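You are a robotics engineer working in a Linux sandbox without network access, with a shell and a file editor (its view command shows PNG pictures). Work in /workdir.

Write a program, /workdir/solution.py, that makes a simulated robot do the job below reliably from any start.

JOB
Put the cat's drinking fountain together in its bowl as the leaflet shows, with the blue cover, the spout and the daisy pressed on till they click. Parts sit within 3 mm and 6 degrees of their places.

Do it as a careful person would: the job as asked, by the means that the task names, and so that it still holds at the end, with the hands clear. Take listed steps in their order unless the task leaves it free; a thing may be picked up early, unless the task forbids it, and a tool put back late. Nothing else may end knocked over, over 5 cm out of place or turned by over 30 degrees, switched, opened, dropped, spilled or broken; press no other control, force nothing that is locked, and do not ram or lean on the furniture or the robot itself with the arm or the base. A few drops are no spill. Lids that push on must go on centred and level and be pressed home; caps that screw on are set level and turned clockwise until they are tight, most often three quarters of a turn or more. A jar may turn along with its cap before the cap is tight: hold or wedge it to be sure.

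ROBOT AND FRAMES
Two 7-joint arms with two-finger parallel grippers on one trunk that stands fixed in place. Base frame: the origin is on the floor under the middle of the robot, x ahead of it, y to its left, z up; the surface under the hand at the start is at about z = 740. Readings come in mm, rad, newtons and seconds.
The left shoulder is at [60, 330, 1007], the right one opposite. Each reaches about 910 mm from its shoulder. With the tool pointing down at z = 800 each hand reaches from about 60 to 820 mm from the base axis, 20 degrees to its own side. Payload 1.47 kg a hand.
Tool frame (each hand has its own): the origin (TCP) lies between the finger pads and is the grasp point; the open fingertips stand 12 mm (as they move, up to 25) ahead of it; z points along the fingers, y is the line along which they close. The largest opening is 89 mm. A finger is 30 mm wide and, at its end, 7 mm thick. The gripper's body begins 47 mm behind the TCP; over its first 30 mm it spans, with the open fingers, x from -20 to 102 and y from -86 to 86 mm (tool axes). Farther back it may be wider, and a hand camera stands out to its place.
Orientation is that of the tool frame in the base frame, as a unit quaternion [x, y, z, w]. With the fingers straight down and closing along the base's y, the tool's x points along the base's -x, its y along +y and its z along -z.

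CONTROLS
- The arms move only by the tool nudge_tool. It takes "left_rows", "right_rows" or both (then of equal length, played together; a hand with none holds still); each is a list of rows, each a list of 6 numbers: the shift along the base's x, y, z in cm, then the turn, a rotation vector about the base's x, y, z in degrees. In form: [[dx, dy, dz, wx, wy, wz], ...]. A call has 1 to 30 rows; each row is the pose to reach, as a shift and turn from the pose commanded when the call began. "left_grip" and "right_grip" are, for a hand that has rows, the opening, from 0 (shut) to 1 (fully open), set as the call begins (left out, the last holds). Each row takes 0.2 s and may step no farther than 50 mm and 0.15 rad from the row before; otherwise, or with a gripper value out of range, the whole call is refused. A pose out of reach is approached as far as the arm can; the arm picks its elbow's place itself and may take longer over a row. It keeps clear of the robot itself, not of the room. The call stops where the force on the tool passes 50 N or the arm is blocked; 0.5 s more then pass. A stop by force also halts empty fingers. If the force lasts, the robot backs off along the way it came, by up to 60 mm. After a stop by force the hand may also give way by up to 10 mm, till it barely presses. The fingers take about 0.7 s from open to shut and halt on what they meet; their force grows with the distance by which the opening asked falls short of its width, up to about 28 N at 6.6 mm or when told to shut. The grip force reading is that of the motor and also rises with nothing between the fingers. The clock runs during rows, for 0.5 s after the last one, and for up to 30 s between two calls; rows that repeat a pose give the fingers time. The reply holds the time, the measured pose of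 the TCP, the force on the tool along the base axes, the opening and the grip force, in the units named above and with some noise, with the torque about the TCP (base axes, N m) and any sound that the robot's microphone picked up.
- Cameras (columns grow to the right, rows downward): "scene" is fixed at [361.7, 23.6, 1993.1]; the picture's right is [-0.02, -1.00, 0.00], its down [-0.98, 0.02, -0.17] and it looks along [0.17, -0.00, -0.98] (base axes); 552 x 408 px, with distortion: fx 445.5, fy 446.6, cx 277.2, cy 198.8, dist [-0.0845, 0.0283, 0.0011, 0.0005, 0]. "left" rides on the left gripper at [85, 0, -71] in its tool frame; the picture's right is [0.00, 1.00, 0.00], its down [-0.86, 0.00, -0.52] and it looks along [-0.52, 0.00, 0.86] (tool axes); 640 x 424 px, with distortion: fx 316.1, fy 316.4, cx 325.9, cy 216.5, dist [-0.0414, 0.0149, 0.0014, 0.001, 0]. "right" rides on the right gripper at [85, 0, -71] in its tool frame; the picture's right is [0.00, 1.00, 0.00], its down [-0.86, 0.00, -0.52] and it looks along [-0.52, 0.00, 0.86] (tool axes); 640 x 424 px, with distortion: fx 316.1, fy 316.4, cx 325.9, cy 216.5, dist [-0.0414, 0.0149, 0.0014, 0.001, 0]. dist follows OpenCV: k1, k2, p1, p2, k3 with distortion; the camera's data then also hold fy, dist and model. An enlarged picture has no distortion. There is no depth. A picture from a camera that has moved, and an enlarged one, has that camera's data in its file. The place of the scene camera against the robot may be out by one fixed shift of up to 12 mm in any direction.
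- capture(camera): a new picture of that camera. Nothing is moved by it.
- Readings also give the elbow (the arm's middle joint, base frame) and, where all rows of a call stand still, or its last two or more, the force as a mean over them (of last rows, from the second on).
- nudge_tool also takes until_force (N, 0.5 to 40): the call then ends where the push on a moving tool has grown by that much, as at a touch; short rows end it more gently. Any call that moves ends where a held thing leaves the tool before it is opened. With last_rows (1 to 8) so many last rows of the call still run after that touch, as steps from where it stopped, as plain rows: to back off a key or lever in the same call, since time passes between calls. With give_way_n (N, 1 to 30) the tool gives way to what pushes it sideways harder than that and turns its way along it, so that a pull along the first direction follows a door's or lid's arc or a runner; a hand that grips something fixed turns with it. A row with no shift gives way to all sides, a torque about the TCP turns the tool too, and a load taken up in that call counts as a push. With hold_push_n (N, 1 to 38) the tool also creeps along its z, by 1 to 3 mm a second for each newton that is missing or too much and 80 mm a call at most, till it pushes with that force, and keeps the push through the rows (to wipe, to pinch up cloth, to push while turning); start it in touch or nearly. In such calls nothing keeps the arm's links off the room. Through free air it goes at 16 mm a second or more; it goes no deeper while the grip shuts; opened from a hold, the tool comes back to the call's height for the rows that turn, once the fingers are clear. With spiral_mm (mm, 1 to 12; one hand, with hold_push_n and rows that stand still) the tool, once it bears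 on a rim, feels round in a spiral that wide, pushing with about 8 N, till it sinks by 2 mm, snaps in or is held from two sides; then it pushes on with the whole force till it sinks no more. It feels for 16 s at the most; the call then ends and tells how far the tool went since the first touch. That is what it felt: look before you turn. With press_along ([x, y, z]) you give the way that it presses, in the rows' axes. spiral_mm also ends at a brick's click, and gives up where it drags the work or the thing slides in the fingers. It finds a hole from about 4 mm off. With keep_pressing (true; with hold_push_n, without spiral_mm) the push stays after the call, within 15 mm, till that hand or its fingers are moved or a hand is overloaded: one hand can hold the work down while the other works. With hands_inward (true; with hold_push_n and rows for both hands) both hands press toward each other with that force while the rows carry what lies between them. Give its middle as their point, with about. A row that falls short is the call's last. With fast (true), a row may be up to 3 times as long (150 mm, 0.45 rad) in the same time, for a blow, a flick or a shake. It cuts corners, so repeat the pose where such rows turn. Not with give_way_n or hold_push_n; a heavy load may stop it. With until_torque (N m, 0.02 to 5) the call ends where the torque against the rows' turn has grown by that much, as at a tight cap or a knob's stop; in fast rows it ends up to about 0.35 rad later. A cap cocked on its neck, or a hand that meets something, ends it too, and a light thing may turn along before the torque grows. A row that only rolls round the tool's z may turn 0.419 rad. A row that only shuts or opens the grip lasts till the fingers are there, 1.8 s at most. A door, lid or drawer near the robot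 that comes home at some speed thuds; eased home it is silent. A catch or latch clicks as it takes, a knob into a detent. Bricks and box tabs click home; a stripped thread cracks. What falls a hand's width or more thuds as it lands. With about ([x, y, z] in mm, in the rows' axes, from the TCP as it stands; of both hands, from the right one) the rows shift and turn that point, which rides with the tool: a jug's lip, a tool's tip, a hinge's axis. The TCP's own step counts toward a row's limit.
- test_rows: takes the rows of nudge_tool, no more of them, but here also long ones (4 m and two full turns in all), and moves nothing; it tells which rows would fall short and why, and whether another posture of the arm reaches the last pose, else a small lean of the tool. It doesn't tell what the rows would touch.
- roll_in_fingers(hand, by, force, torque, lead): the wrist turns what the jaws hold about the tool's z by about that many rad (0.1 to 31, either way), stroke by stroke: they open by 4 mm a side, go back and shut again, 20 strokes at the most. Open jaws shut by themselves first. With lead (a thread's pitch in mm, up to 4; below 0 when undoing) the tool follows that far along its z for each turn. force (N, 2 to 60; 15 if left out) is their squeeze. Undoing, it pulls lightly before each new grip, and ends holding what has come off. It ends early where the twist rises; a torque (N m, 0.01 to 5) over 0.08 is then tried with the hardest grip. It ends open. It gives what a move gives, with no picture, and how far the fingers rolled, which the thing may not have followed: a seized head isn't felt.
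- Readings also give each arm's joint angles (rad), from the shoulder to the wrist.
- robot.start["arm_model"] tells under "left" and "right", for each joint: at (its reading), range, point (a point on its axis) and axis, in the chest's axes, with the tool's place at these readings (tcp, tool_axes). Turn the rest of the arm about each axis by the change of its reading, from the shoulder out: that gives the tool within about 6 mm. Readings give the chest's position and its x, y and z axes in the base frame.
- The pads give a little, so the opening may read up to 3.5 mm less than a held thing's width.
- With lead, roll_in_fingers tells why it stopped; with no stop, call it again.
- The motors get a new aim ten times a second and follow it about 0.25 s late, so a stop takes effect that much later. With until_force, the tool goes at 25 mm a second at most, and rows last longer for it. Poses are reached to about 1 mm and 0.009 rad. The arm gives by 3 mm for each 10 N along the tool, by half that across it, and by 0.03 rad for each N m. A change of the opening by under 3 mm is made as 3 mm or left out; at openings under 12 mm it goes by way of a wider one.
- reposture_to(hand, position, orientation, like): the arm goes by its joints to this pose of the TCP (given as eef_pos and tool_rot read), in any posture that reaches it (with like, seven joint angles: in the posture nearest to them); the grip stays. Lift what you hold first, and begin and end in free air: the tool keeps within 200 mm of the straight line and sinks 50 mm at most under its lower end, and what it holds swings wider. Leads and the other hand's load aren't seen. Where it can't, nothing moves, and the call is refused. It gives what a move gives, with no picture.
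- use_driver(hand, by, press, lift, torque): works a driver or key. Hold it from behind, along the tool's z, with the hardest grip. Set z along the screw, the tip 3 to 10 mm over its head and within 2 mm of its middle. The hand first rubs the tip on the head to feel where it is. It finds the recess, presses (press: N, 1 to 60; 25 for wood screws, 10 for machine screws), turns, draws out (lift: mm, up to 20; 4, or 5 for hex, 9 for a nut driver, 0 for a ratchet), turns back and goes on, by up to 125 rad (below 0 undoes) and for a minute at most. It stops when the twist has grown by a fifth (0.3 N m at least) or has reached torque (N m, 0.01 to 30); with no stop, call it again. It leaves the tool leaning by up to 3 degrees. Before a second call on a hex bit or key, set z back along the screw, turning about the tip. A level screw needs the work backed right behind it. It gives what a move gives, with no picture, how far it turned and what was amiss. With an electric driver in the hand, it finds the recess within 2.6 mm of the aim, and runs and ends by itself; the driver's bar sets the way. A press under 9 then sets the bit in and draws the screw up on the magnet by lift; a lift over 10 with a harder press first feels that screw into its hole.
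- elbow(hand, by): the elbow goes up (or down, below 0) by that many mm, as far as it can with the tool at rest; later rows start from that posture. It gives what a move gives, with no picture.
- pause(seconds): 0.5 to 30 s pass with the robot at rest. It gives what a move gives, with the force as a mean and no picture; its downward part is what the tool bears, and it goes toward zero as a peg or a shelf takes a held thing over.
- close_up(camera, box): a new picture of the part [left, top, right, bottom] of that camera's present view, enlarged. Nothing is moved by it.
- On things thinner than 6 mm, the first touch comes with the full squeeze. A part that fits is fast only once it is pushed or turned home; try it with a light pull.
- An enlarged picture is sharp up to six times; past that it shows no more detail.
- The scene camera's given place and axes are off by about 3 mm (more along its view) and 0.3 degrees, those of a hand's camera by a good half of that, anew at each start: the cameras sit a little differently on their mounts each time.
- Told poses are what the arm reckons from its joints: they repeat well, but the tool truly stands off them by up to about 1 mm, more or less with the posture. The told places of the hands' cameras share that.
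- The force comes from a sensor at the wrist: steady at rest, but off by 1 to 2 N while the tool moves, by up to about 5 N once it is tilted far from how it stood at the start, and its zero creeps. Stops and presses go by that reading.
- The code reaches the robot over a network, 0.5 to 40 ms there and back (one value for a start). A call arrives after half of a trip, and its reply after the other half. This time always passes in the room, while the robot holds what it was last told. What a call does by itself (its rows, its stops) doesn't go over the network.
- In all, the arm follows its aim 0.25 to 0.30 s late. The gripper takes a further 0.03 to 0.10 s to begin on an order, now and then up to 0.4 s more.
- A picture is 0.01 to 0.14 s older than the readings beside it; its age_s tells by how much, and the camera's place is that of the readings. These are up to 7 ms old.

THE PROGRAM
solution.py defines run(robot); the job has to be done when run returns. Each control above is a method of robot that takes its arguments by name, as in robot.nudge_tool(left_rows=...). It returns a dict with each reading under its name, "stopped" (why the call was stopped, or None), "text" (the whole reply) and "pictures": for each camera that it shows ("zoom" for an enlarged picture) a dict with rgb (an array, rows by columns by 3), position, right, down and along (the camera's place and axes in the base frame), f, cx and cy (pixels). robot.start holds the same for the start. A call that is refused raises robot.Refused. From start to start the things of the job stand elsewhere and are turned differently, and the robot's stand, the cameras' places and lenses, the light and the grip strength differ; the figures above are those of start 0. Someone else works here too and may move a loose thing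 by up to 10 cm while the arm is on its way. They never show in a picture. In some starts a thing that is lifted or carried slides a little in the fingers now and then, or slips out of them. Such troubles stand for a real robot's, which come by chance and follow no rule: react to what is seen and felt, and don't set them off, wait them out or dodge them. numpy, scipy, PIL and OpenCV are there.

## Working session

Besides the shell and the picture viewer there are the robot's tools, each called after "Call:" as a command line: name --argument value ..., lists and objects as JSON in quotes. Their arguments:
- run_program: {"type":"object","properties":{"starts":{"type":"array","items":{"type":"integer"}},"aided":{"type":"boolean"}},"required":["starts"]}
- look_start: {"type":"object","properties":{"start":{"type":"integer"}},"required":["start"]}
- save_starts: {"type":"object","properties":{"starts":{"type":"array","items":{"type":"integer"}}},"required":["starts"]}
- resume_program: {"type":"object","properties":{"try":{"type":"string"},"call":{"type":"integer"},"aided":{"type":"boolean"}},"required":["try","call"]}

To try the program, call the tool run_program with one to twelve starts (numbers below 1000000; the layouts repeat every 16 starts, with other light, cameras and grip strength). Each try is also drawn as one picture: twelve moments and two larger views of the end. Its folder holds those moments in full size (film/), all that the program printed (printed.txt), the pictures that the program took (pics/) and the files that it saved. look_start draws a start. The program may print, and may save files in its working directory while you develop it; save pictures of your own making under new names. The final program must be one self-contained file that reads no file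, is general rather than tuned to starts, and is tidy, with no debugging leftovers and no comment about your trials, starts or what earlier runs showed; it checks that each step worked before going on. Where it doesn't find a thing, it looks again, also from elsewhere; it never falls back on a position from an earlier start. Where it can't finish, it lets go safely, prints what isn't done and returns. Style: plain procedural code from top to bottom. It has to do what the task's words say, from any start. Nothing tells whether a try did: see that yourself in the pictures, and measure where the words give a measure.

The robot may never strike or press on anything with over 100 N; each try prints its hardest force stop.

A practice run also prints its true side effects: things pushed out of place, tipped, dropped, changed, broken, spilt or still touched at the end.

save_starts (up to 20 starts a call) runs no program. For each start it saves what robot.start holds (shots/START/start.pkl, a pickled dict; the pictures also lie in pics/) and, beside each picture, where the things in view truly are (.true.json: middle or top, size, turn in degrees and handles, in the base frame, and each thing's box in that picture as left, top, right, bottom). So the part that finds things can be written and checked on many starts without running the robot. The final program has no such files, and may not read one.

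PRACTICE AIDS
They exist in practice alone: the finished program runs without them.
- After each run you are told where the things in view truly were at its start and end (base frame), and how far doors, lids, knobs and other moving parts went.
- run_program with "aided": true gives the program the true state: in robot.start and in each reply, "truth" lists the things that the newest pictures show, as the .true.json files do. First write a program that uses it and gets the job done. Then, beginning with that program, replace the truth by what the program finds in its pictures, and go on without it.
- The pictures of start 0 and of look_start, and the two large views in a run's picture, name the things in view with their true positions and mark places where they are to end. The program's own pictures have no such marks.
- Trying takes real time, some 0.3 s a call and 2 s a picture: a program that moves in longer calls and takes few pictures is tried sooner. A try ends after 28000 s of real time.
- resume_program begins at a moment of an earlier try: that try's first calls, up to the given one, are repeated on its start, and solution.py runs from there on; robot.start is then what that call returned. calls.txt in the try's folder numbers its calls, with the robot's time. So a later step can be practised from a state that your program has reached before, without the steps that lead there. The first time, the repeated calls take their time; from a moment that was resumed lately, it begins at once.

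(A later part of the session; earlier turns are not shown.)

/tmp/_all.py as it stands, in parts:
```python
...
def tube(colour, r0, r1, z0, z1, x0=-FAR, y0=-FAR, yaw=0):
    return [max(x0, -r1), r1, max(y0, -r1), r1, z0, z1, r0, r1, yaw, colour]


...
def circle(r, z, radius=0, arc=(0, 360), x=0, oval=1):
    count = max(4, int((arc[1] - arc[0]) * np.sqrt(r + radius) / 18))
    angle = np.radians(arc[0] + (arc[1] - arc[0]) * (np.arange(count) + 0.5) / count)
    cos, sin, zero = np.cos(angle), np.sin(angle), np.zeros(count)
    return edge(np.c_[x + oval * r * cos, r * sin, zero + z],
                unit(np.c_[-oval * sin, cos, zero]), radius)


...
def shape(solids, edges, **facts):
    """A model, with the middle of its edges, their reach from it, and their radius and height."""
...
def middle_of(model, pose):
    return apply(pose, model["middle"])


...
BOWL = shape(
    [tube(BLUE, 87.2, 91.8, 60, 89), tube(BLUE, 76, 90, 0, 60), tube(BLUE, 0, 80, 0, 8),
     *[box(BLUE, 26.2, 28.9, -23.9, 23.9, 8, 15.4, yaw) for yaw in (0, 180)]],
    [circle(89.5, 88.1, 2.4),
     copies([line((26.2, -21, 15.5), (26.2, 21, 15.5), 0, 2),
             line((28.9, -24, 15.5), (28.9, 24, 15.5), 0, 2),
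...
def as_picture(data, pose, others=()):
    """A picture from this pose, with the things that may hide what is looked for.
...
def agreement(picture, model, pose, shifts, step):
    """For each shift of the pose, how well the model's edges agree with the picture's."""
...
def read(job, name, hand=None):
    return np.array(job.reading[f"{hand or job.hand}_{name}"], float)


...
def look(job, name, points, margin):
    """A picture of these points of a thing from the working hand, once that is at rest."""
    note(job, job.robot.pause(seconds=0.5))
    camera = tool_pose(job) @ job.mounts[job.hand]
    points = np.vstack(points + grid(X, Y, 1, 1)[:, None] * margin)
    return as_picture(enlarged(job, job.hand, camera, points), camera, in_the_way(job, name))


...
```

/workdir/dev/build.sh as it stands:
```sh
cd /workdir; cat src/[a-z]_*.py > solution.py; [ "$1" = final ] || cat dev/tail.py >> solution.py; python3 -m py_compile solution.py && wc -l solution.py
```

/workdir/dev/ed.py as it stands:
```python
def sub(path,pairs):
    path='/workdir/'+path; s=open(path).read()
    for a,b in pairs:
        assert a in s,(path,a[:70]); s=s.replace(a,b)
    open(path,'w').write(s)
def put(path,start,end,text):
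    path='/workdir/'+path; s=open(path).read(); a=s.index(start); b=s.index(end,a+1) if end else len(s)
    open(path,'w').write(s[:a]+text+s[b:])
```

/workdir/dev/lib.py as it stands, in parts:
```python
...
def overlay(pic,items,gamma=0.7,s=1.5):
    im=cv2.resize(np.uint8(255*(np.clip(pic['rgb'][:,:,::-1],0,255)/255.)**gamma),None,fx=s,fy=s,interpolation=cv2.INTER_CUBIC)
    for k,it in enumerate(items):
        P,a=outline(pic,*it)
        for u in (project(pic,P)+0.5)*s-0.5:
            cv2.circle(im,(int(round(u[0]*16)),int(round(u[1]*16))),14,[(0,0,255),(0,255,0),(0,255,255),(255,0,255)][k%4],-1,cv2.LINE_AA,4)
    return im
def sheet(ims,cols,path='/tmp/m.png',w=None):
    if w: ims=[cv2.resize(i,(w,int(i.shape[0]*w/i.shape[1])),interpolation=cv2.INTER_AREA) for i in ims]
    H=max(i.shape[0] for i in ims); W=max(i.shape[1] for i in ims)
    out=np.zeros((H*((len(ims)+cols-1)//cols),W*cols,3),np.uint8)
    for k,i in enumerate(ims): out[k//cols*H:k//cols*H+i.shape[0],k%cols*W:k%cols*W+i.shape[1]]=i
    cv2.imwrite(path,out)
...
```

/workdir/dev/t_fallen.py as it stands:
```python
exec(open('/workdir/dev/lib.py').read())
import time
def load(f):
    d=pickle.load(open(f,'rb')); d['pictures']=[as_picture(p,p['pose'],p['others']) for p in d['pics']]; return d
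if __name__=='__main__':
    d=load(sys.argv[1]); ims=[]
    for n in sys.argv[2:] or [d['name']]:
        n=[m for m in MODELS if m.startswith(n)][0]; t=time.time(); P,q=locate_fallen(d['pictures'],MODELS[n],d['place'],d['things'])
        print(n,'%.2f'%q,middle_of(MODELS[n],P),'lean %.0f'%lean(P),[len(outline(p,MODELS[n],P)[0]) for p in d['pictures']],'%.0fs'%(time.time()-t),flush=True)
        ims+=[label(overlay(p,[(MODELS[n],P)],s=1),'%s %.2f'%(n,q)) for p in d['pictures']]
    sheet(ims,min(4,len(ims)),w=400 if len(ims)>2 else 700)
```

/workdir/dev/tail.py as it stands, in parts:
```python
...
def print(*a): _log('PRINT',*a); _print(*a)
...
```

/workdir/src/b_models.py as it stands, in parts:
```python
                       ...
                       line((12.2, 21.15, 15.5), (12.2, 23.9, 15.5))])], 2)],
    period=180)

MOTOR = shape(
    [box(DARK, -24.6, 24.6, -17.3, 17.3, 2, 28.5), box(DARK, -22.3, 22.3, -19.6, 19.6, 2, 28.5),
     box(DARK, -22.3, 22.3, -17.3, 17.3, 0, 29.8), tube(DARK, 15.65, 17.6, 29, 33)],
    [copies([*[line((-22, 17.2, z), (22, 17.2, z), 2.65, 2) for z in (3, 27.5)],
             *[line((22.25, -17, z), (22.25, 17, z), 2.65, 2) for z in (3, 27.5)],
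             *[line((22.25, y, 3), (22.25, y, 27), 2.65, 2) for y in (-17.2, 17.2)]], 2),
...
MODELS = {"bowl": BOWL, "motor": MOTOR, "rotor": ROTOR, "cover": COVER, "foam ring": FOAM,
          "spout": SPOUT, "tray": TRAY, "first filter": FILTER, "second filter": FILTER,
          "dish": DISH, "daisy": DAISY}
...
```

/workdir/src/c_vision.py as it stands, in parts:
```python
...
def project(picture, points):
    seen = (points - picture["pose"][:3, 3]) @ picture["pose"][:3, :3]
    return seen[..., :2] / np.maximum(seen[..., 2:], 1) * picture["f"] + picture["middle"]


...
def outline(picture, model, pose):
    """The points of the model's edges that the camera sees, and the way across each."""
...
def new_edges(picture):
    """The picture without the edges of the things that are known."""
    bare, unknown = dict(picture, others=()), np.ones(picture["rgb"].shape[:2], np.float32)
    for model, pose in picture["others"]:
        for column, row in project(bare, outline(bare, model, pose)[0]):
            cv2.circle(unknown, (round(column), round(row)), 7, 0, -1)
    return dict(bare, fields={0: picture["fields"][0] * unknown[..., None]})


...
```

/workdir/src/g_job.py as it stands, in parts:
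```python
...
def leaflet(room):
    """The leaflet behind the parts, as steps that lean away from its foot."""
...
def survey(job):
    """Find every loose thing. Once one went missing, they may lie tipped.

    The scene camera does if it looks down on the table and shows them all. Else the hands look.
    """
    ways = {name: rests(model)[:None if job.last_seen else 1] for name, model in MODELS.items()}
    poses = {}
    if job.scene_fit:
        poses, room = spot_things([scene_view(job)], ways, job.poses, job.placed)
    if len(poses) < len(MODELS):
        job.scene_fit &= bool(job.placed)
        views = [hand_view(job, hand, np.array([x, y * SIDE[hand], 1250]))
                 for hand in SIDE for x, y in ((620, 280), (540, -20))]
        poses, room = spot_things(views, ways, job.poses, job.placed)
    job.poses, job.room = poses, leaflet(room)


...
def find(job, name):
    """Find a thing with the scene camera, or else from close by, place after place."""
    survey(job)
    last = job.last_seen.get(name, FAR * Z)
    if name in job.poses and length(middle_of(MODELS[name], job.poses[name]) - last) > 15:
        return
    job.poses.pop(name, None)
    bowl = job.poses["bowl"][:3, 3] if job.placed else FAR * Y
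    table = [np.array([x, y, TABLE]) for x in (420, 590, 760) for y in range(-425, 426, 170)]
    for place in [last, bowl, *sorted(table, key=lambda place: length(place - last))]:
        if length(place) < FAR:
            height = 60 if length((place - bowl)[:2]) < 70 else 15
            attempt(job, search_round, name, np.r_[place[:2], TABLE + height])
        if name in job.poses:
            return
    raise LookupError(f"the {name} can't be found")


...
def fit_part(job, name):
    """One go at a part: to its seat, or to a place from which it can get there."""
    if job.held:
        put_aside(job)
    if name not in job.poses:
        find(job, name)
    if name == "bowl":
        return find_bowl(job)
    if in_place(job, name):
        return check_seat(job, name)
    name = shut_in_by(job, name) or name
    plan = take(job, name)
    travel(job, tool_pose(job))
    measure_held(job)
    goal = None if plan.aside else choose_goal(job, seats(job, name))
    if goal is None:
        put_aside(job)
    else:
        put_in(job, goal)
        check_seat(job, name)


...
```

View /tmp/m.png

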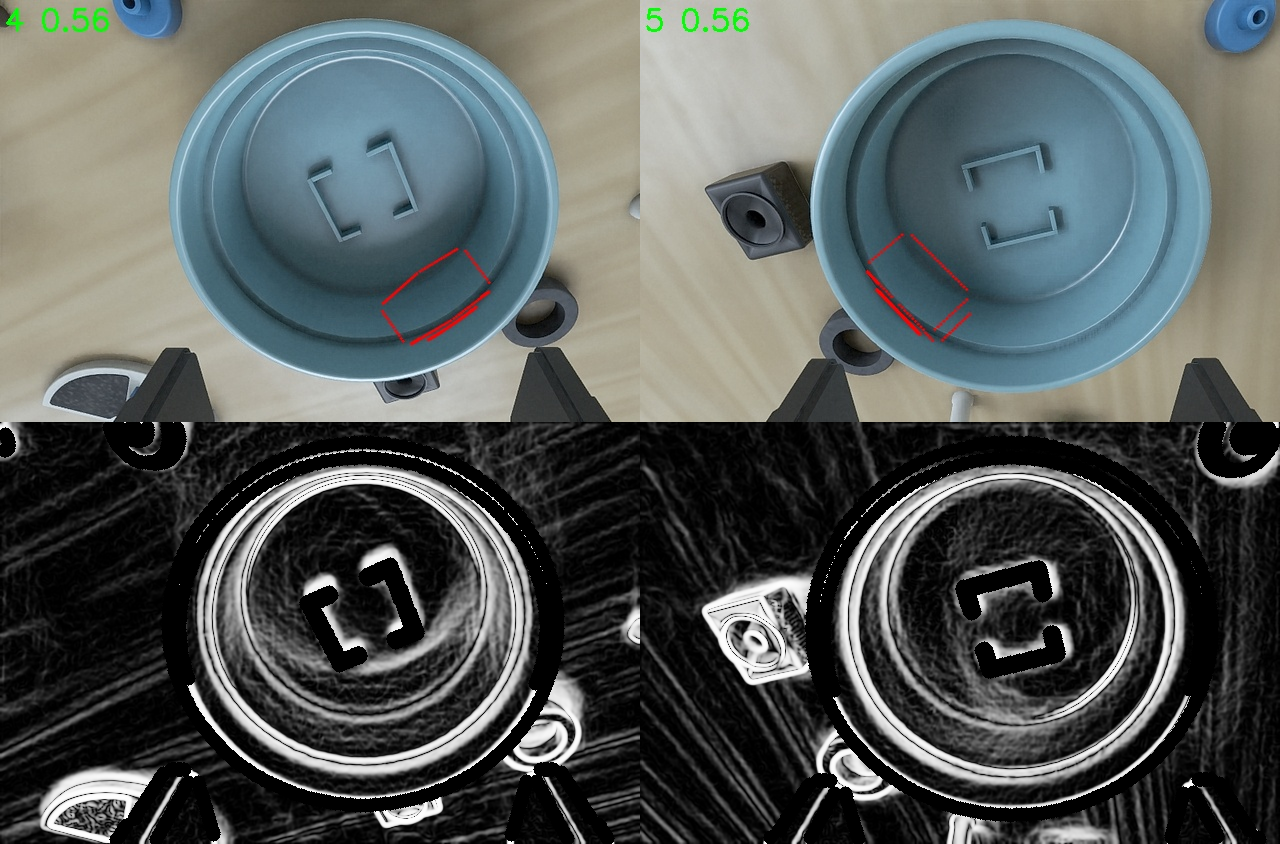

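```bash
cd /workdir; sed -n 66,76p runs/036_start2002/log.txt | cut -c1-230; python3 - <<'E'
exec(open('dev/lib.py').read())
ims=[]
d=pickle.load(open('runs/036_start2002/fallen078.pkl','rb'))
print([(len(m['edges']),P[:3,3]) for m,P in d['things']])
for p in d['pics']:
    pic=as_picture(p,p['pose'],p['others']); ims.append(overlay(pic,p['others'],s=1))
d=pickle.load(open('runs/036_start2002/fallen004.pkl','rb'))
B=d['things'][0][1]
pics=[as_picture(p,p['pose'],()) for p in d['pics']]
for z0,rs in ((60,np.arange(74,90,1.0)),(8,np.arange(66,86,1.0))):
  for z in (z0-2,z0,z0+2):
    out=[]
    for r in rs:
        m=shape([tube(0,0,1,0,1)],[circle(r,z)]); out.append(np.mean([agreement(dict(p,others=[(shape([tube(0,89,91,0,88)],[circle(1,1)]),B)]),m,B,np.zeros((1,3)),0.5)[0] for p in pics]))
    print(z,' '.join('%d:%.2f'%t for t in zip(rs,out)))
sheet(ims,2)
E
```

```text
  511    reply [623.6, -45.8, 807.7] F [-0.2, 0.4, 0.7] gap 18.5 touch; the commanded pose now lies on the ro []
  517   lowered to 2.6 off [ 0.  -0.3] F [-0.2  0.4  0.7]
  517   eased True 2.6
  526   measure motor #76 q 0.86 n 338  [630.3 -49.6 748. ] yaw -89.5 lean 0.0 moved [-0.1 -0.3  0. ] | true d [ 0.3 -0.6] z 748.0 yaw -90.0 tilt 0
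  528   measure rotor #77 q 0.97 n 143  [630.6 -49.8 762. ] yaw 32.0 lean 0.2 moved [ 0.4 -0.2  0. ] | true d [-0.4 -0.8] z 762.0 yaw -88.0 tilt 0
  528 PART cover call 199 real 1314
  528 PRINT Setback: the cover can't be taken where it seems to lie.
  528 PART cover call 199 real 1333
  553 survey 19s cove[766.  21.]129 spou[811. 159.]91 tray[794. 254.] firs[534. 222.] dais[ 621. -287.]
  569   fallen 19s cover round [770.5  15.9 755. ] #78 q 0.28 n 221 #79 q 0.28 n 146  [710.7 -49.4 833.8] yaw 91.1 lean 96.9 | true d [-45.4 -67.1] z 740.0 yaw -177.0 tilt 0
  602   fallen 20s cover round [630.3 -50.4 800. ] #80 q 0.40 n 86 #81 q 0.40 n 111  [566.1 -45.5 778. ] yaw 4.1 lean 57.6 | true d [-214.3  -59. ] z 740.0 yaw -177.0 tilt 0
[(464, array([504.81, 251.83, 739.88])), (1090, array([794.32, 253.99, 740.01])), (596, array([630.33, -50.37, 740.  ])), (230, array([630.64, -49.75, 762.  ])), (424, array([ 621.27, -286.84,  740.  ])), (296, array([849.84, 153.66, 749.6 ])), (698, array([630.28, -49.58, 748.  ])), (610, array([ 721., -194.,  740.]))]
58 74:0.00 75:0.00 76:0.00 77:0.00 78:0.00 79:0.00 80:0.00 81:0.00 82:0.00 83:0.00 84:0.00 85:0.00 86:0.00 87:0.00 88:0.00 89:0.00
60 74:0.00 75:0.00 76:0.00 77:0.00 78:0.00 79:0.00 80:0.00 81:0.00 82:0.00 83:0.00 84:0.00 85:0.00 86:0.00 87:0.00 88:0.00 89:0.00
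62 74:0.00 75:0.00 76:0.00 77:0.00 78:0.00 79:0.00 80:0.00 81:0.00 82:0.00 83:0.00 84:0.00 85:0.00 86:0.00 87:0.00 88:0.00 89:0.00
6 66:0.00 67:0.00 68:0.00 69:0.00 70:0.00 71:0.00 72:0.00 73:0.00 74:0.00 75:0.00 76:0.00 77:0.00 78:0.00 79:0.00 80:0.00 81:0.00 82:0.00 83:0.00 84:0.00 85:0.00
8 66:0.00 67:0.00 68:0.00 69:0.00 70:0.00 71:0.00 72:0.00 73:0.00 74:0.00 75:0.00 76:0.00 77:0.00 78:0.00 79:0.00 80:0.00 81:0.00 82:0.00 83:0.00 84:0.00 85:0.00
10 66:0.00 67:0.00 68:0.00 69:0.00 70:0.00 71:0.00 72:0.00 73:0.00 74:0.00 75:0.00 76:0.00 77:0.00 78:0.00 79:0.00 80:0.00 81:0.00 82:0.00 83:0.00 84:0.00 85:0.00
```

View /tmp/m.png

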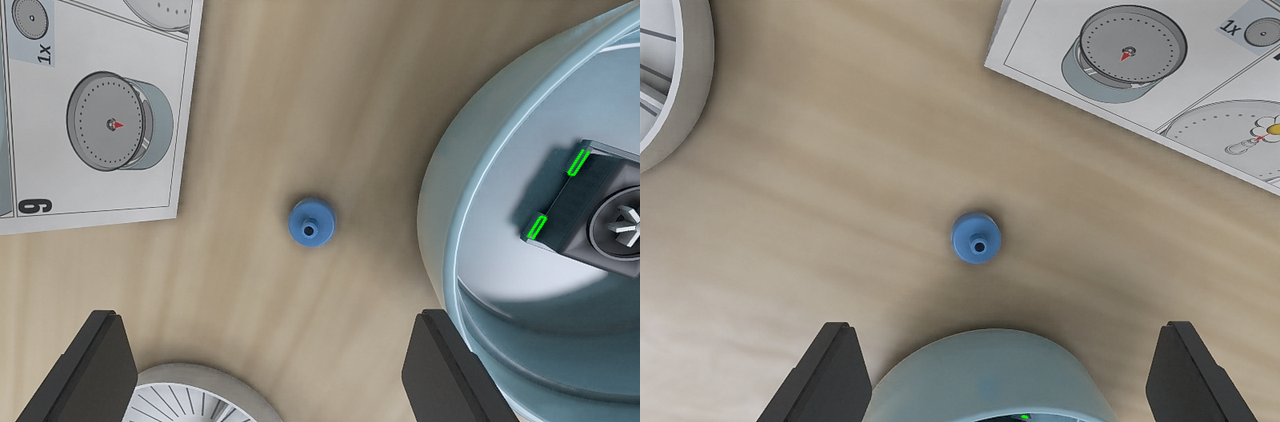

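```bash
cd /workdir; python3 - <<'E'
exec(open('dev/lib.py').read())
d=pickle.load(open('runs/036_start2002/fallen004.pkl','rb'))
B=[P for m,P in d['things'] if len(m['edges'])==596][0]
pics=[as_picture(p,p['pose'],()) for p in d['pics']]
for z0,rs in ((60,np.arange(74,90,1.0)),(8,np.arange(66,86,1.0))):
  for z in (z0-2,z0,z0+2):
    out=[]
    for r in rs:
        m=shape([tube(0,0,1,0,1)],[circle(r,z)]); out.append(np.mean([agreement(dict(p,others=[(shape([tube(0,89,91,0,88)],[circle(1,1)]),B)]),m,B,np.zeros((1,3)),0.5)[0] for p in pics]))
    print(z,' '.join('%d:%.2f'%t for t in zip(rs,out)))
m=shape([tube(0,89,91,60,88),tube(0,80,91,10,59)],[circle(87,60),circle(79.5,60),circle(75,8)])
sheet([overlay(p,[(m,B)],s=1) for p in pics],2)
E
```

```text
58 74:0.22 75:0.22 76:0.23 77:0.23 78:0.25 79:0.25 80:0.33 81:0.54 82:0.72 83:0.82 84:0.78 85:0.63 86:0.55 87:0.66 88:0.00 89:0.00
60 74:0.20 75:0.21 76:0.21 77:0.22 78:0.28 79:0.37 80:0.52 81:0.71 82:0.81 83:0.83 84:0.67 85:0.45 86:0.59 87:0.77 88:0.00 89:0.00
62 74:0.19 75:0.20 76:0.21 77:0.28 78:0.41 79:0.52 80:0.69 81:0.79 82:0.78 83:0.69 84:0.53 85:0.50 86:0.71 87:0.82 88:0.00 89:0.00
6 66:0.05 67:0.05 68:0.06 69:0.07 70:0.08 71:0.10 72:0.14 73:0.20 74:0.27 75:0.30 76:0.42 77:0.52 78:0.46 79:0.45 80:0.46 81:0.52 82:0.60 83:0.60 84:0.55 85:0.50
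8 66:0.05 67:0.06 68:0.06 69:0.07 70:0.10 71:0.13 72:0.18 73:0.24 74:0.29 75:0.31 76:0.44 77:0.49 78:0.40 79:0.45 80:0.54 81:0.60 82:0.61 83:0.59 84:0.54 85:0.48
10 66:0.06 67:0.06 68:0.07 69:0.09 70:0.13 71:0.17 72:0.22 73:0.26 74:0.29 75:0.33 76:0.43 77:0.44 78:0.38 79:0.52 80:0.61 81:0.63 82:0.61 83:0.58 84:0.50 85:0.42
```

View /tmp/m.png

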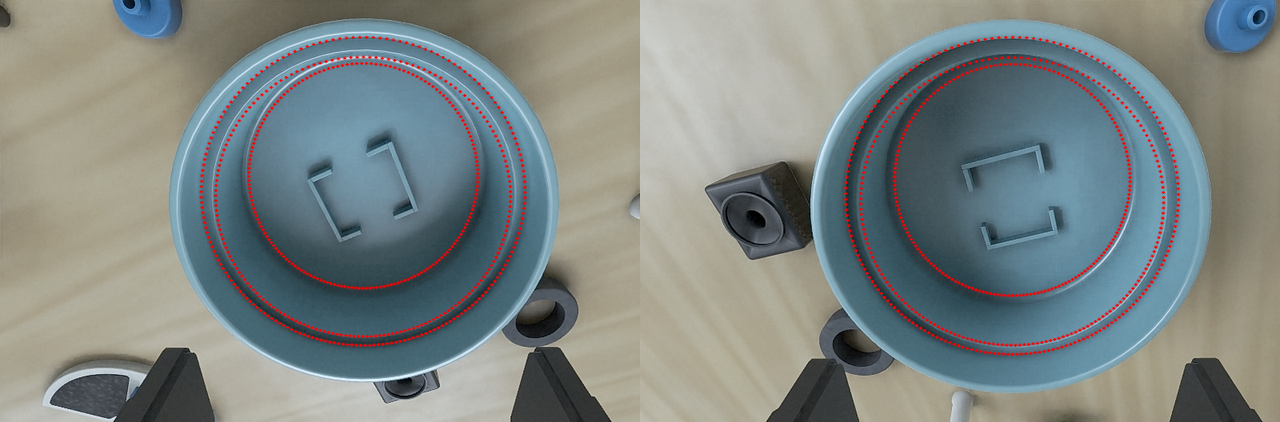

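```bash
cd /workdir; python3 - <<'E'
exec(open('dev/ed.py').read())
sub('src/b_models.py',[
('''2)],
    period=180)

MOTOR''','''2)],
    period=180, creases=[circle(86.8, 60.1), circle(82, 60.1), circle(76, 9)])

MOTOR''')])
sub('src/c_vision.py',[
('''    for model, pose in picture["others"]:
        for column, row in project(bare, outline(bare, model, pose)[0]):
''','''    for model, pose in picture["others"]:
        model = dict(model, edges=np.vstack([model["edges"], *model.get("creases", [])]))
        for column, row in project(bare, outline(bare, model, pose)[0]):
''')])
sub('src/g_job.py',[
('''    job.poses, job.room = poses, leaflet(room)
''','''    job.poses |= poses
    if len(poses) == len(MODELS) or not job.room:
        job.room = leaflet(room)
'''),
('''    The scene camera does if it looks down on the table and shows them all. Else the hands look.
''','''    The scene camera will do if it looks down on the table and shows them all; else the hands
    look. A thing that none of them shows is still taken to lie where it lay.
'''),
('"""Find a thing with the scene camera, or else from close by, place after place."""','"""Find a thing from high over the table, or else from close by, place after place."""'),
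('''    if name not in job.poses:
        find(job, name)
    if name == "bowl":''','''    for other in MODELS:
        if other not in job.poses:
            find(job, other)
    if name == "bowl":'''),
])
E
grep -h "fallen" runs/0[23]*/log.txt | grep -v "^ *[0-9]* *PRINT" | awk '{print $4,$5}' | sort | uniq -c | sort -rn | head -5; for f in runs/03[0-5]*/log.txt runs/03[7-9]*/log.txt; do grep -H " fallen" $f | cut -c1-200; done | head -40
```

```text
     84 cover round
      6 motor round
      5 first filter
      3 locate_fallen(pictures, MODELS[name],
      3 dish round
runs/031_start107/log.txt: 1107   fallen 9s dish round [ 865.  -376.5  755. ] #183 q 0.74 n 492 #184 q 0.74 n 488  [ 865.  -379.4  736.4] yaw 0.1 lean 1.6 | true d [ 0.1 -2.6] z 740.0 yaw 172.0 tilt 0
runs/031_start107/log.txt: 1150   fallen 8s dish round [ 865.  -376.5  755. ] #188 q 0.74 n 490 #189 q 0.74 n 490  [ 865.1 -378.8  736. ] yaw -0.1 lean 1.0 | true d [ 0.2 -1.9] z 740.0 yaw 172.0 tilt 
runs/031_start107/log.txt: 1193   fallen 12s dish round [ 865.  -377.5  755. ] #193 q 0.74 n 491 #194 q 0.74 n 490  [ 864.6 -378.1  735.9] yaw -0.1 lean 0.5 | true d [-0.3 -1.1] z 740.0 yaw 172.0 tilt
runs/031_start110/log.txt: 1396   fallen 62s daisy round [830.9 167.7 755. ] #243 q 0.86 n 299 #244 q 0.86 n 279  [835.6 161.3 743.1] yaw -0.5 lean 44.4 | true d [ 2.  -2.8] z 721.0 yaw -179.0 tilt 48grep: runs/03[7-9]*/log.txt: No such file or directory
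```

```bash
cd /workdir; cat dev/t_round.py; ls runs/029_start5/round*.pkl runs/029_start10/round*.pkl; ls runs/*/fallen*.pkl | awk -F/ '{print $2}' | uniq -c; (time python3 dev/t_fallen.py runs/036_start2002/fallen011.pkl motor rotor cover foam spout daisy) 2>&1 | tail -12
```

```text
exec(open('/workdir/dev/lib.py').read())
import time
def case(f,name,present):
    d=pickle.load(open(f,'rb')); poses=d['poses']
    things=[(MODELS[n],P) for n,P in poses.items() if not(present and n==name)]
    pics=[as_picture(p,p['pose'],[t for t in things if length((t[1]-p['hand'][1])[:2,3])<260]+[p['hand']]) for p in d['pics']]
    return d,pics,things+d['room']
if __name__=='__main__':
    ims=[]; run=sys.argv[1]
    for a in sys.argv[2:]:
        k,n=a.split(':'); f=f'runs/{run}/round{k}.pkl'; n=[m for m in MODELS if m.startswith(n)][0]
        d=pickle.load(open(f,'rb')); true=middle_of(MODELS[n],d['poses'][n]); present=np.abs((true-d['place'])[:2]).max()<85
        d,pics,things=case(f,n,present); t=time.time()
        P,q=locate_fallen(pics,MODELS[n],d['place'],things)
        err=length(middle_of(MODELS[n],P)-true)
        print(run,k,n,'PRESENT' if present else 'absent','%.2f'%q,'err %.0f'%err if present else '','lean %.0f'%lean(P),'z %.0f'%middle_of(MODELS[n],P)[2],[len(outline(p,MODELS[n],P)[0]) for p in pics],'%.0fs'%(time.time()-t),flush=True)
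        ims+=[label(overlay(p,[(MODELS[n],P)],s=1),'%s %.2f'%(n,q)) for p in pics]
    sheet(ims,4,'/tmp/m_%s.png'%run[-2:],w=400)
runs/029_start10/round0.pkl
runs/029_start10/round1.pkl
runs/029_start10/round2.pkl
runs/029_start10/round3.pkl
runs/029_start10/round4.pkl
runs/029_start10/round5.pkl
runs/029_start10/round6.pkl
runs/029_start10/round7.pkl
runs/029_start10/round8.pkl
runs/029_start5/round0.pkl
runs/029_start5/round1.pkl
runs/029_start5/round2.pkl
runs/029_start5/round3.pkl
runs/029_start5/round4.pkl
runs/029_start5/round5.pkl
runs/029_start5/round6.pkl
runs/029_start5/round7.pkl
runs/029_start5/round8.pkl
      1 027_start3
      3 031_start107
      1 031_start110
      5 036_start2001
     90 036_start2002
motor 0.61 [572.94 -80.74 811.53] lean 68 [230, 185] 155s
rotor 0.44 [ 500.26 -125.41  761.36] lean 118 [148, 163] 28s
cover 0.55 [ 484.38 -137.28  752.92] lean 140 [141, 108] 19s
foam ring 0.80 [ 485.16 -134.41  749.29] lean 1 [298, 289] 14s
spout 0.32 [549.32 -61.18 853.87] lean 150 [74, 161] 8s
daisy 0.68 [564.78 -71.82 798.6 ] lean 76 [146, 112] 68s

real	4m53.165s
user	4m37.203s
sys	0m29.935s
```

```bash
cd /workdir; python3 - <<'E'
exec(open('dev/ed.py').read())
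sub('dev/t_fallen.py',[("d['pictures']=[as_picture(p,p['pose'],p['others']) for p in d['pics']]","d['pictures']=[as_picture(p,p['pose'],[(BOWL if len(m['edges'])==len(BOWL['edges']) else m,P) for m,P in p['others']]) for p in d['pics']]")])
E
(python3 dev/t_fallen.py runs/036_start2002/fallen011.pkl motor daisy > /tmp/a.txt &
python3 - > /tmp/b.txt <<'E'
exec(open('/workdir/dev/lib.py').read())
for k in range(9):
    d=pickle.load(open(f'runs/029_start5/round{k}.pkl','rb')); print(k,d['place'],[n for n,P in d['poses'].items() if np.abs((middle_of(MODELS[n],P)-d['place'])[:2]).max()<85])
E
python3 dev/t_fallen.py runs/036_start2002/fallen080.pkl daisy spout foam >> /tmp/b.txt; wait); cat /tmp/a.txt /tmp/b.txt
```

```text
motor 0.58 [ 495.6  -132.11  767.7 ] lean 138 [132, 97] 190s
daisy 0.43 [ 522.01 -102.42  762.77] lean 68 [142, 116] 64s
0 [610.96 305.13 755.  ] ['motor']
1 [749.61 212.34 755.  ] ['rotor']
2 [551.7  449.51 755.  ] ['cover']
3 [490.28  94.48 755.  ] ['foam ring']
4 [561.27 -74.43 755.  ] ['spout']
5 [453.62 -51.77 755.  ] ['daisy']
6 [ 559.96 -206.67  755.  ] ['first filter']
7 [ 772.51 -249.54  755.  ] ['dish']
8 [601.87  92.08 755.  ] ['bowl']
daisy 0.34 [601.58  -1.92 767.18] lean 76 [138, 168] 91s
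spout 0.22 [ 575.28 -128.75  869.72] lean 164 [103, 71] 11s
foam ring 0.29 [574.79 -33.58 773.78] lean 122 [173, 166] 17s
```

```bash
cd /workdir; cat > dev/quality.py <<'E'
import glob,json,cv2,numpy as np,sys
rows=[]
for f in glob.glob('/workdir/shots/*/pics'):
    n=int(f.split('/')[3])
    for c in ('scene','left','right'):
        im=cv2.imread(f'{f}/000_{c}.png'); g=np.float32(im).mean(2)
        hp=g-cv2.GaussianBlur(g,(0,0),1.5); noise=1.48*np.median(np.abs(hp))
        def grad(s):
            b=cv2.GaussianBlur(g,(0,0),s); return np.hypot(cv2.Sobel(b,-1,1,0),cv2.Sobel(b,-1,0,1))
        a,b=grad(0.5),grad(2.0); m=b>np.percentile(b,99); sharp=np.percentile(a[m],90)/np.percentile(b[m],90)
        rows.append((n,c,round(float(noise),2),round(float(sharp),2),int(np.median(g)),round(float((im.max(2)>253).mean()),2)))
for cs in (('scene',),('left','right')):
    r=[t for t in rows if t[1] in cs]
    print(cs,len(r))
    for k,name in ((2,'noise'),(3,'sharp'),(4,'level')):
        s=sorted(r,key=lambda t:t[k]); print(' ',name,'median',s[len(s)//2][k],'low',[(t[0],t[1][0],t[k]) for t in s[:5]],'high',[(t[0],t[1][0],t[k]) for t in s[-5:]])
E
python3 dev/quality.py; sh dev/build.sh
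```

```text
('scene',) 76
  noise median 1.85 low [(3, 's', 1.43), (8, 's', 1.44), (2002, 's', 1.45), (3029, 's', 1.47), (3043, 's', 1.49)] high [(3015, 's', 2.78), (9, 's', 2.78), (6, 's', 2.93), (3049, 's', 3.03), (3055, 's', 3.06)]
  sharp median 2.41 low [(3029, 's', 2.02), (3044, 's', 2.04), (3052, 's', 2.14), (3018, 's', 2.15), (3043, 's', 2.16)] high [(13, 's', 2.65), (3010, 's', 2.66), (3003, 's', 2.67), (3026, 's', 2.69), (3049, 's', 2.69)]
  level median 135 low [(3048, 's', 107), (3051, 's', 109), (12, 's', 112), (3024, 's', 114), (3018, 's', 115)] high [(2001, 's', 155), (3046, 's', 159), (3031, 's', 161), (3049, 's', 163), (3056, 's', 168)]
('left', 'right') 152
  noise median 1.43 low [(3025, 'r', 0.9), (3040, 'l', 0.95), (3056, 'r', 0.96), (12, 'l', 0.97), (3032, 'l', 0.99)] high [(3007, 'r', 2.51), (4, 'l', 2.51), (3052, 'l', 2.54), (3016, 'r', 2.55), (3039, 'l', 2.62)]
  sharp median 2.22 low [(3036, 'l', 1.81), (3000, 'l', 1.81), (2001, 'l', 1.82), (3044, 'l', 1.82), (5, 'r', 1.83)] high [(3039, 'l', 2.57), (3043, 'l', 2.58), (3035, 'l', 2.58), (3042, 'r', 2.61), (3002, 'r', 2.64)]
  level median 144 low [(3040, 'l', 108), (3022, 'r', 110), (3051, 'r', 114), (3013, 'l', 116), (3010, 'r', 117)] high [(3057, 'r', 180), (3011, 'r', 183), (3012, 'l', 189), (3049, 'r', 196), (3056, 'l', 223)]
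1846 solution.py
```

Call:
run_program --starts '[2002,3056,3006,2001,3049,3047,3044,3039]' --aided true

```text
start 2002: the program ran to its end; ended at 903 s after 507 calls; force stops 0; side effects: none; picture: runs/041_start2002/film.png
truly, at the start (base frame, mm): cordless pump motor middle [478.0, -19.0, 756.0], turned -91.0 degrees; pump rotor middle [800.0, 94.0, 753.0], turned -105.0 degrees; foam ring middle [486.0, -134.0, 749.0], turned 83.0 degrees; filter tray middle [795.0, 249.0, 753.0], turned -12.0 degrees; carbon filter middle [534.0, 219.0, 752.0], turned -46.0 degrees; carbon filter middle [398.0, -314.0, 752.0], turned -95.0 degrees; drinking dish middle [701.0, -494.0, 748.0], turned -106.0 degrees; rotor cover middle [769.0, 14.0, 753.0], turned -177.0 degrees; riser spout middle [540.0, -222.0, 779.0], turned -115.0 degrees; plastic daisy middle [619.0, -284.0, 754.0], turned 73.0 degrees; fountain bowl middle [630.0, -50.0, 785.0], turned -90.0 degrees
truly, at the end (base frame, mm): cordless pump motor middle [629.0, -49.0, 764.0], turned -90.0 degrees; pump rotor middle [630.0, -49.0, 775.0], turned -89.0 degrees; foam ring middle [629.0, -49.0, 787.0], turned 99.0 degrees; filter tray middle [629.0, -49.0, 813.0], turned -89.0 degrees; carbon filter middle [629.0, -7.0, 815.0], turned 91.0 degrees; carbon filter middle [631.0, -90.0, 815.0], turned -89.0 degrees; drinking dish middle [629.0, -50.0, 838.0], turned -59.0 degrees; rotor cover middle [629.0, -49.0, 792.0], turned 153.0 degrees; riser spout middle [629.0, -49.0, 832.0], turned -84.0 degrees; plastic daisy middle [629.0, -49.0, 875.0], turned 91.0 degrees
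The fountain is together.

start 3056: the program ran to its end; ended at 818 s after 480 calls; force stops 0; side effects: none; picture: runs/041_start3056/film.png
truly, at the start (base frame, mm): cordless pump motor middle [555.0, 206.0, 756.0], turned 174.0 degrees; pump rotor middle [425.0, -96.0, 753.0], turned -178.0 degrees; foam ring middle [462.0, 99.0, 749.0], turned -107.0 degrees; filter tray middle [768.0, 250.0, 753.0], turned 12.0 degrees; carbon filter middle [575.0, 386.0, 752.0], turned 163.0 degrees; carbon filter middle [486.0, -357.0, 752.0], turned -124.0 degrees; drinking dish middle [839.0, -380.0, 748.0], turned 30.0 degrees; rotor cover middle [490.0, -96.0, 753.0], turned 33.0 degrees; riser spout middle [569.0, -146.0, 779.0], turned -101.0 degrees; plastic daisy middle [836.0, -29.0, 754.0], turned 122.0 degrees; fountain bowl middle [630.0, 0.0, 785.0], turned -90.0 degrees
truly, at the end (base frame, mm): cordless pump motor middle [631.0, 0.0, 764.0], turned -90.0 degrees; pump rotor middle [631.0, -1.0, 775.0], turned -147.0 degrees; foam ring middle [631.0, 0.0, 787.0], turned -106.0 degrees; filter tray middle [631.0, -1.0, 813.0], turned 91.0 degrees; carbon filter middle [631.0, 42.0, 815.0], turned 90.0 degrees; drinking dish middle [631.0, -1.0, 838.0], turned 31.0 degrees; rotor cover middle [631.0, 0.0, 792.0], turned 19.0 degrees; riser spout middle [631.0, 0.0, 832.0], turned -85.0 degrees; plastic daisy middle [631.0, 0.0, 875.0], turned 91.0 degrees
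The fountain is together.

start 3006: the program ran to its end; ended at 886 s after 495 calls; force stops 0; side effects: none; picture: runs/041_start3006/film.png
truly, at the start (base frame, mm): cordless pump motor middle [721.0, 191.0, 756.0], turned 133.0 degrees; pump rotor middle [620.0, 253.0, 753.0], turned -6.0 degrees; foam ring middle [462.0, -23.0, 749.0], turned 12.0 degrees; filter tray middle [774.0, 388.0, 753.0], turned 160.0 degrees; carbon filter middle [418.0, 310.0, 752.0], turned 55.0 degrees; carbon filter middle [479.0, -270.0, 752.0], turned 69.0 degrees; drinking dish middle [742.0, -375.0, 748.0], turned 20.0 degrees; rotor cover middle [500.0, 106.0, 753.0], turned -66.0 degrees; riser spout middle [687.0, -134.0, 779.0], turned -119.0 degrees; plastic daisy middle [822.0, 120.0, 754.0], turned 177.0 degrees; fountain bowl middle [630.0, 50.0, 785.0], turned -90.0 degrees
truly, at the end (base frame, mm): cordless pump motor middle [630.0, 50.0, 764.0], turned 90.0 degrees; pump rotor middle [630.0, 50.0, 775.0], turned -31.0 degrees; foam ring middle [630.0, 50.0, 787.0], turned 44.0 degrees; filter tray middle [630.0, 50.0, 813.0], turned 92.0 degrees; carbon filter middle [629.0, 92.0, 815.0], turned 92.0 degrees; carbon filter middle [632.0, 9.0, 815.0], turned -88.0 degrees; drinking dish middle [630.0, 50.0, 838.0], turned 66.0 degrees; rotor cover middle [630.0, 50.0, 792.0], turned -49.0 degrees; riser spout middle [630.0, 50.0, 832.0], turned -103.0 degrees; plastic daisy middle [630.0, 50.0, 875.0], turned -148.0 degrees
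The fountain is together.

start 2001: the program ran to its end; ended at 856 s after 498 calls; force stops 0; side effects: none; picture: runs/041_start2001/film.png
truly, at the start (base frame, mm): cordless pump motor middle [435.0, -12.0, 756.0], turned -124.0 degrees; pump rotor middle [570.0, 207.0, 753.0], turned -173.0 degrees; foam ring middle [465.0, -128.0, 749.0], turned 32.0 degrees; filter tray middle [732.0, 308.0, 753.0], turned -95.0 degrees; carbon filter middle [368.0, 253.0, 752.0], turned -97.0 degrees; carbon filter middle [506.0, -360.0, 752.0], turned 146.0 degrees; drinking dish middle [752.0, -349.0, 748.0], turned 91.0 degrees; rotor cover middle [814.0, -72.0, 753.0], turned -102.0 degrees; riser spout middle [751.0, -51.0, 779.0], turned -56.0 degrees; plastic daisy middle [707.0, 162.0, 754.0], turned -147.0 degrees; fountain bowl middle [630.0, 0.0, 785.0], turned -90.0 degrees
truly, at the end (base frame, mm): cordless pump motor middle [629.0, 0.0, 764.0], turned -90.0 degrees; pump rotor middle [630.0, -1.0, 775.0], turned 150.0 degrees; foam ring middle [630.0, -1.0, 787.0], turned 16.0 degrees; filter tray middle [630.0, 0.0, 813.0], turned -88.0 degrees; carbon filter middle [629.0, 41.0, 815.0], turned 92.0 degrees; drinking dish middle [630.0, 0.0, 838.0], turned 123.0 degrees; plastic daisy middle [629.0, 0.0, 875.0], turned -147.0 degrees
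The fountain is together.

start 3049: the program ran to its end; ended at 780 s after 452 calls; force stops 0; side effects: none; picture: runs/041_start3049/film.png
truly, at the start (base frame, mm): cordless pump motor middle [716.0, 192.0, 756.0], turned -54.0 degrees; pump rotor middle [481.0, 356.0, 753.0], turned 164.0 degrees; foam ring middle [823.0, -106.0, 749.0], turned -103.0 degrees; filter tray middle [808.0, 339.0, 753.0], turned 83.0 degrees; carbon filter middle [440.0, 69.0, 752.0], turned 169.0 degrees; carbon filter middle [490.0, -274.0, 752.0], turned -50.0 degrees; drinking dish middle [733.0, -278.0, 748.0], turned 78.0 degrees; rotor cover middle [486.0, 217.0, 753.0], turned 37.0 degrees; riser spout middle [638.0, -131.0, 779.0], turned -66.0 degrees; plastic daisy middle [565.0, -91.0, 754.0], turned 177.0 degrees; fountain bowl middle [630.0, 50.0, 785.0], turned -90.0 degrees
truly, at the end (base frame, mm): cordless pump motor middle [630.0, 50.0, 764.0], turned -90.0 degrees; pump rotor middle [629.0, 50.0, 775.0], turned 149.0 degrees; filter tray middle [630.0, 51.0, 813.0], turned 91.0 degrees; carbon filter middle [629.0, 92.0, 815.0], turned 90.0 degrees; carbon filter middle [630.0, 8.0, 815.0], turned -89.0 degrees; drinking dish middle [631.0, 50.0, 838.0], turned 109.0 degrees; rotor cover middle [630.0, 50.0, 792.0], turned 23.0 degrees; riser spout middle [630.0, 50.0, 832.0], turned -50.0 degrees; plastic daisy middle [630.0, 50.0, 875.0], turned -90.0 degrees
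The fountain is together.

start 3047: the program ran to its end; ended at 792 s after 458 calls; force stops 0; side effects: none; picture: runs/041_start3047/film.png
truly, at the start (base frame, mm): cordless pump motor middle [439.0, -53.0, 756.0], turned 65.0 degrees; pump rotor middle [474.0, 113.0, 753.0], turned -163.0 degrees; foam ring middle [648.0, -221.0, 749.0], turned -171.0 degrees; filter tray middle [741.0, 196.0, 753.0], turned 0.0 degrees; carbon filter middle [512.0, 343.0, 752.0], turned -177.0 degrees; carbon filter middle [449.0, -173.0, 752.0], turned 69.0 degrees; drinking dish middle [751.0, -398.0, 748.0], turned -102.0 degrees; rotor cover middle [597.0, 248.0, 753.0], turned 172.0 degrees; riser spout middle [754.0, -62.0, 779.0], turned -67.0 degrees; plastic daisy middle [816.0, -75.0, 754.0], turned -10.0 degrees; fountain bowl middle [630.0, 0.0, 785.0], turned -90.0 degrees
truly, at the end (base frame, mm): cordless pump motor middle [629.0, 0.0, 764.0], turned 90.0 degrees; pump rotor middle [628.0, 0.0, 775.0], turned -141.0 degrees; foam ring middle [629.0, -1.0, 787.0], turned 175.0 degrees; filter tray middle [631.0, 0.0, 813.0], turned 90.0 degrees; carbon filter middle [631.0, 42.0, 815.0], turned 90.0 degrees; carbon filter middle [631.0, -42.0, 815.0], turned -90.0 degrees; drinking dish middle [630.0, -1.0, 838.0], turned -73.0 degrees; rotor cover middle [629.0, 0.0, 792.0], turned 159.0 degrees; riser spout middle [629.0, 0.0, 832.0], turned -22.0 degrees; plastic daisy middle [629.0, 0.0, 875.0], turned 29.0 degrees
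The fountain is together.

start 3044: the program ran to its end; ended at 1084 s after 589 calls; force stops 0; side effects: none; picture: runs/041_start3044/film.png
truly, at the start (base frame, mm): cordless pump motor middle [734.0, 253.0, 756.0], turned 92.0 degrees; pump rotor middle [409.0, 125.0, 753.0], turned -124.0 degrees; foam ring middle [374.0, -137.0, 749.0], turned 86.0 degrees; filter tray middle [735.0, 455.0, 753.0], turned -118.0 degrees; carbon filter middle [520.0, 306.0, 752.0], turned 153.0 degrees; carbon filter middle [473.0, -308.0, 752.0], turned 60.0 degrees; drinking dish middle [769.0, -249.0, 748.0], turned 64.0 degrees; rotor cover middle [470.0, 121.0, 753.0], turned -130.0 degrees; riser spout middle [568.0, -75.0, 779.0], turned -117.0 degrees; plastic daisy middle [435.0, -28.0, 754.0], turned -57.0 degrees; fountain bowl middle [630.0, 100.0, 785.0], turned -90.0 degrees
truly, at the end (base frame, mm): cordless pump motor middle [630.0, 101.0, 764.0], turned 90.0 degrees; pump rotor middle [630.0, 101.0, 775.0], turned -148.0 degrees; foam ring middle [630.0, 100.0, 787.0], turned 146.0 degrees; filter tray middle [629.0, 100.0, 813.0], turned -90.0 degrees; carbon filter middle [630.0, 143.0, 815.0], turned 89.0 degrees; drinking dish middle [630.0, 100.0, 838.0], turned 95.0 degrees; rotor cover middle [630.0, 101.0, 792.0], turned -114.0 degrees; riser spout middle [630.0, 101.0, 832.0], turned -102.0 degrees; plastic daisy middle [630.0, 101.0, 875.0], turned -31.0 degrees
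Setback: the motor slipped out of the fingers.
Setback: the rotor doesn't go into its place.
Setback: the dish is no longer where it was.
The fountain is together.

start 3039: the program ran to its end; ended at 892 s after 514 calls; force stops 0; side effects: none; picture: runs/041_start3039/film.png
truly, at the start (base frame, mm): cordless pump motor middle [523.0, 152.0, 756.0], turned -141.0 degrees; pump rotor middle [749.0, -143.0, 753.0], turned 159.0 degrees; foam ring middle [781.0, -38.0, 749.0], turned -107.0 degrees; filter tray middle [731.0, 337.0, 753.0], turned -160.0 degrees; carbon filter middle [458.0, 295.0, 752.0], turned 16.0 degrees; carbon filter middle [437.0, 5.0, 752.0], turned -174.0 degrees; drinking dish middle [696.0, -445.0, 748.0], turned 49.0 degrees; rotor cover middle [777.0, 83.0, 753.0], turned 71.0 degrees; riser spout middle [656.0, -188.0, 779.0], turned -103.0 degrees; plastic daisy middle [542.0, -232.0, 754.0], turned -24.0 degrees; fountain bowl middle [630.0, 0.0, 785.0], turned -90.0 degrees
truly, at the end (base frame, mm): cordless pump motor middle [630.0, 1.0, 764.0], turned -90.0 degrees; filter tray middle [631.0, 1.0, 813.0], turned -90.0 degrees; carbon filter middle [631.0, -42.0, 815.0], turned -91.0 degrees; carbon filter middle [632.0, 43.0, 815.0], turned 89.0 degrees; drinking dish middle [631.0, 0.0, 838.0], turned 94.0 degrees; rotor cover middle [630.0, 1.0, 792.0], turned 42.0 degrees; riser spout middle [630.0, 1.0, 832.0], turned -91.0 degrees; plastic daisy middle [630.0, 1.0, 875.0], turned -31.0 degrees
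Setback: the tray slipped out of the fingers.
Setback: the dish slipped out of the fingers.
The fountain is together.
```

```bash
cd /workdir; python3 dev/stat.py 041 | cut -c1-220 | head -40; grep -n "PRINT\|survey\|fallen\|PART" runs/041_start3044/log.txt | cut -c1-200
```

```text
LOWER
   motor 0.0 -0.0 0.3 0.5 0.6 0.7 -0.1 0.3
   rotor 3.7 6.6 5.4 14.8>6.4 14.3/10.9/10.9/10.7/11.1/14.3/11.1/13.8FAIL -0.6/5.6 5.0 5.2 4.8
   cover 2.1 1.8 1.4 2.1 1.7 1.9 1.2 1.6
   foam ring 0.6 -0.6 -0.8 -1.1 -1.1 -0.8 0.8 -0.5
   spout 2.0 1.9 10.5>1.7 10.2>1.7 1.5 10.6>1.1 1.9 1.6
   tray -0.5 0.5 0.1 1.1 0.2 0.2 -0.3 -0.3
   first filter 2.1 1.7 1.6 1.8 2.0 1.3 0.8 1.1
   second filter 0.9 1.2 0.9 2.3 1.2 1.6 1.8 1.4
   dish 1.5 0.0 1.8 0.4 20.7/2.5 1.8 -0.0 0.3
   daisy 0.7 1.4 8.4>1.4 1.7 1.3 1.1 0.6 1.3
SNAP
   cover 26.5 20.2 18.7 18.6 25.2 18.0 18.7 24.2
   spout 25.6 15.4 18.5 19.3 19.0 18.3 16.4 13.0
   daisy 25.8 14.8 15.4 23.9 21.3 23.1 29.0 26.1
WEAK
WEAKHELD
SLID
   tray start2001@478:[-0.5 -0.   2.3][-0.  -2.7  0. ]
   daisy start2001@804:[-0.1 -0.2  0.2][ 0.8  0.  -3.1]
   second filter start3039@660:[0.  0.2 2.6][-0.  -1.8  0. ]
   rotor start3044@148:[-0.6 -0.  -4.9][-0.1  1.4 -0.3] start3044@329:[ 0.  -0.1 -2.9][ 0.3 -0.3  0. ]
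   dish start3044@968:[ 0.1  4.2 -8. ][-6.   0.4  0.1]
3:   16 PART bowl call 9 real 25
5:   21 survey 15s bowl[631.  95.] moto[736. 248.] roto[410. 120.] cove[471. 116.] foam[ 375. -141.] spou[570. -81.] tray[738. 449.] firs[ 474. -313.] seco[523. 301.] dish[ 770. -254.] dais[436. -33.]
7:   32 PART motor call 19 real 51
14:   54 PRINT Setback: the motor slipped out of the fingers.
15:   54 PART motor call 32 real 74
17:   62 survey 15s moto[737. 246.] roto[409. 124.] cove[470. 120.] foam[ 374. -137.] spou[569. -76.] tray[737. 453.] firs[ 473. -309.] seco[522. 305.] dish[ 769. -250.] dais[435. -29.]
33:  119 PART rotor call 76 real 170
77:  353 PRINT Setback: the rotor doesn't go into its place.
78:  353 PART rotor call 163 real 602
96:  427 PART cover call 207 real 700
128:  502 PART foam ring call 257 real 808
143:  560 PART spout call 295 real 881
172:  633 PART tray call 346 real 975
189:  712 PART first filter call 391 real 1074
206:  810 PART second filter call 437 real 1177
221:  872 PART dish call 474 real 1253
227:  899 PRINT Setback: the dish is no longer where it was.
228:  899 PART dish call 485 real 1275
230:  908 survey 10s dish[ 737. -205.] dais[435. -29.]
249:  997 PART daisy call 534 real 1410
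280: 1084 PRINT The fountain is together.
```

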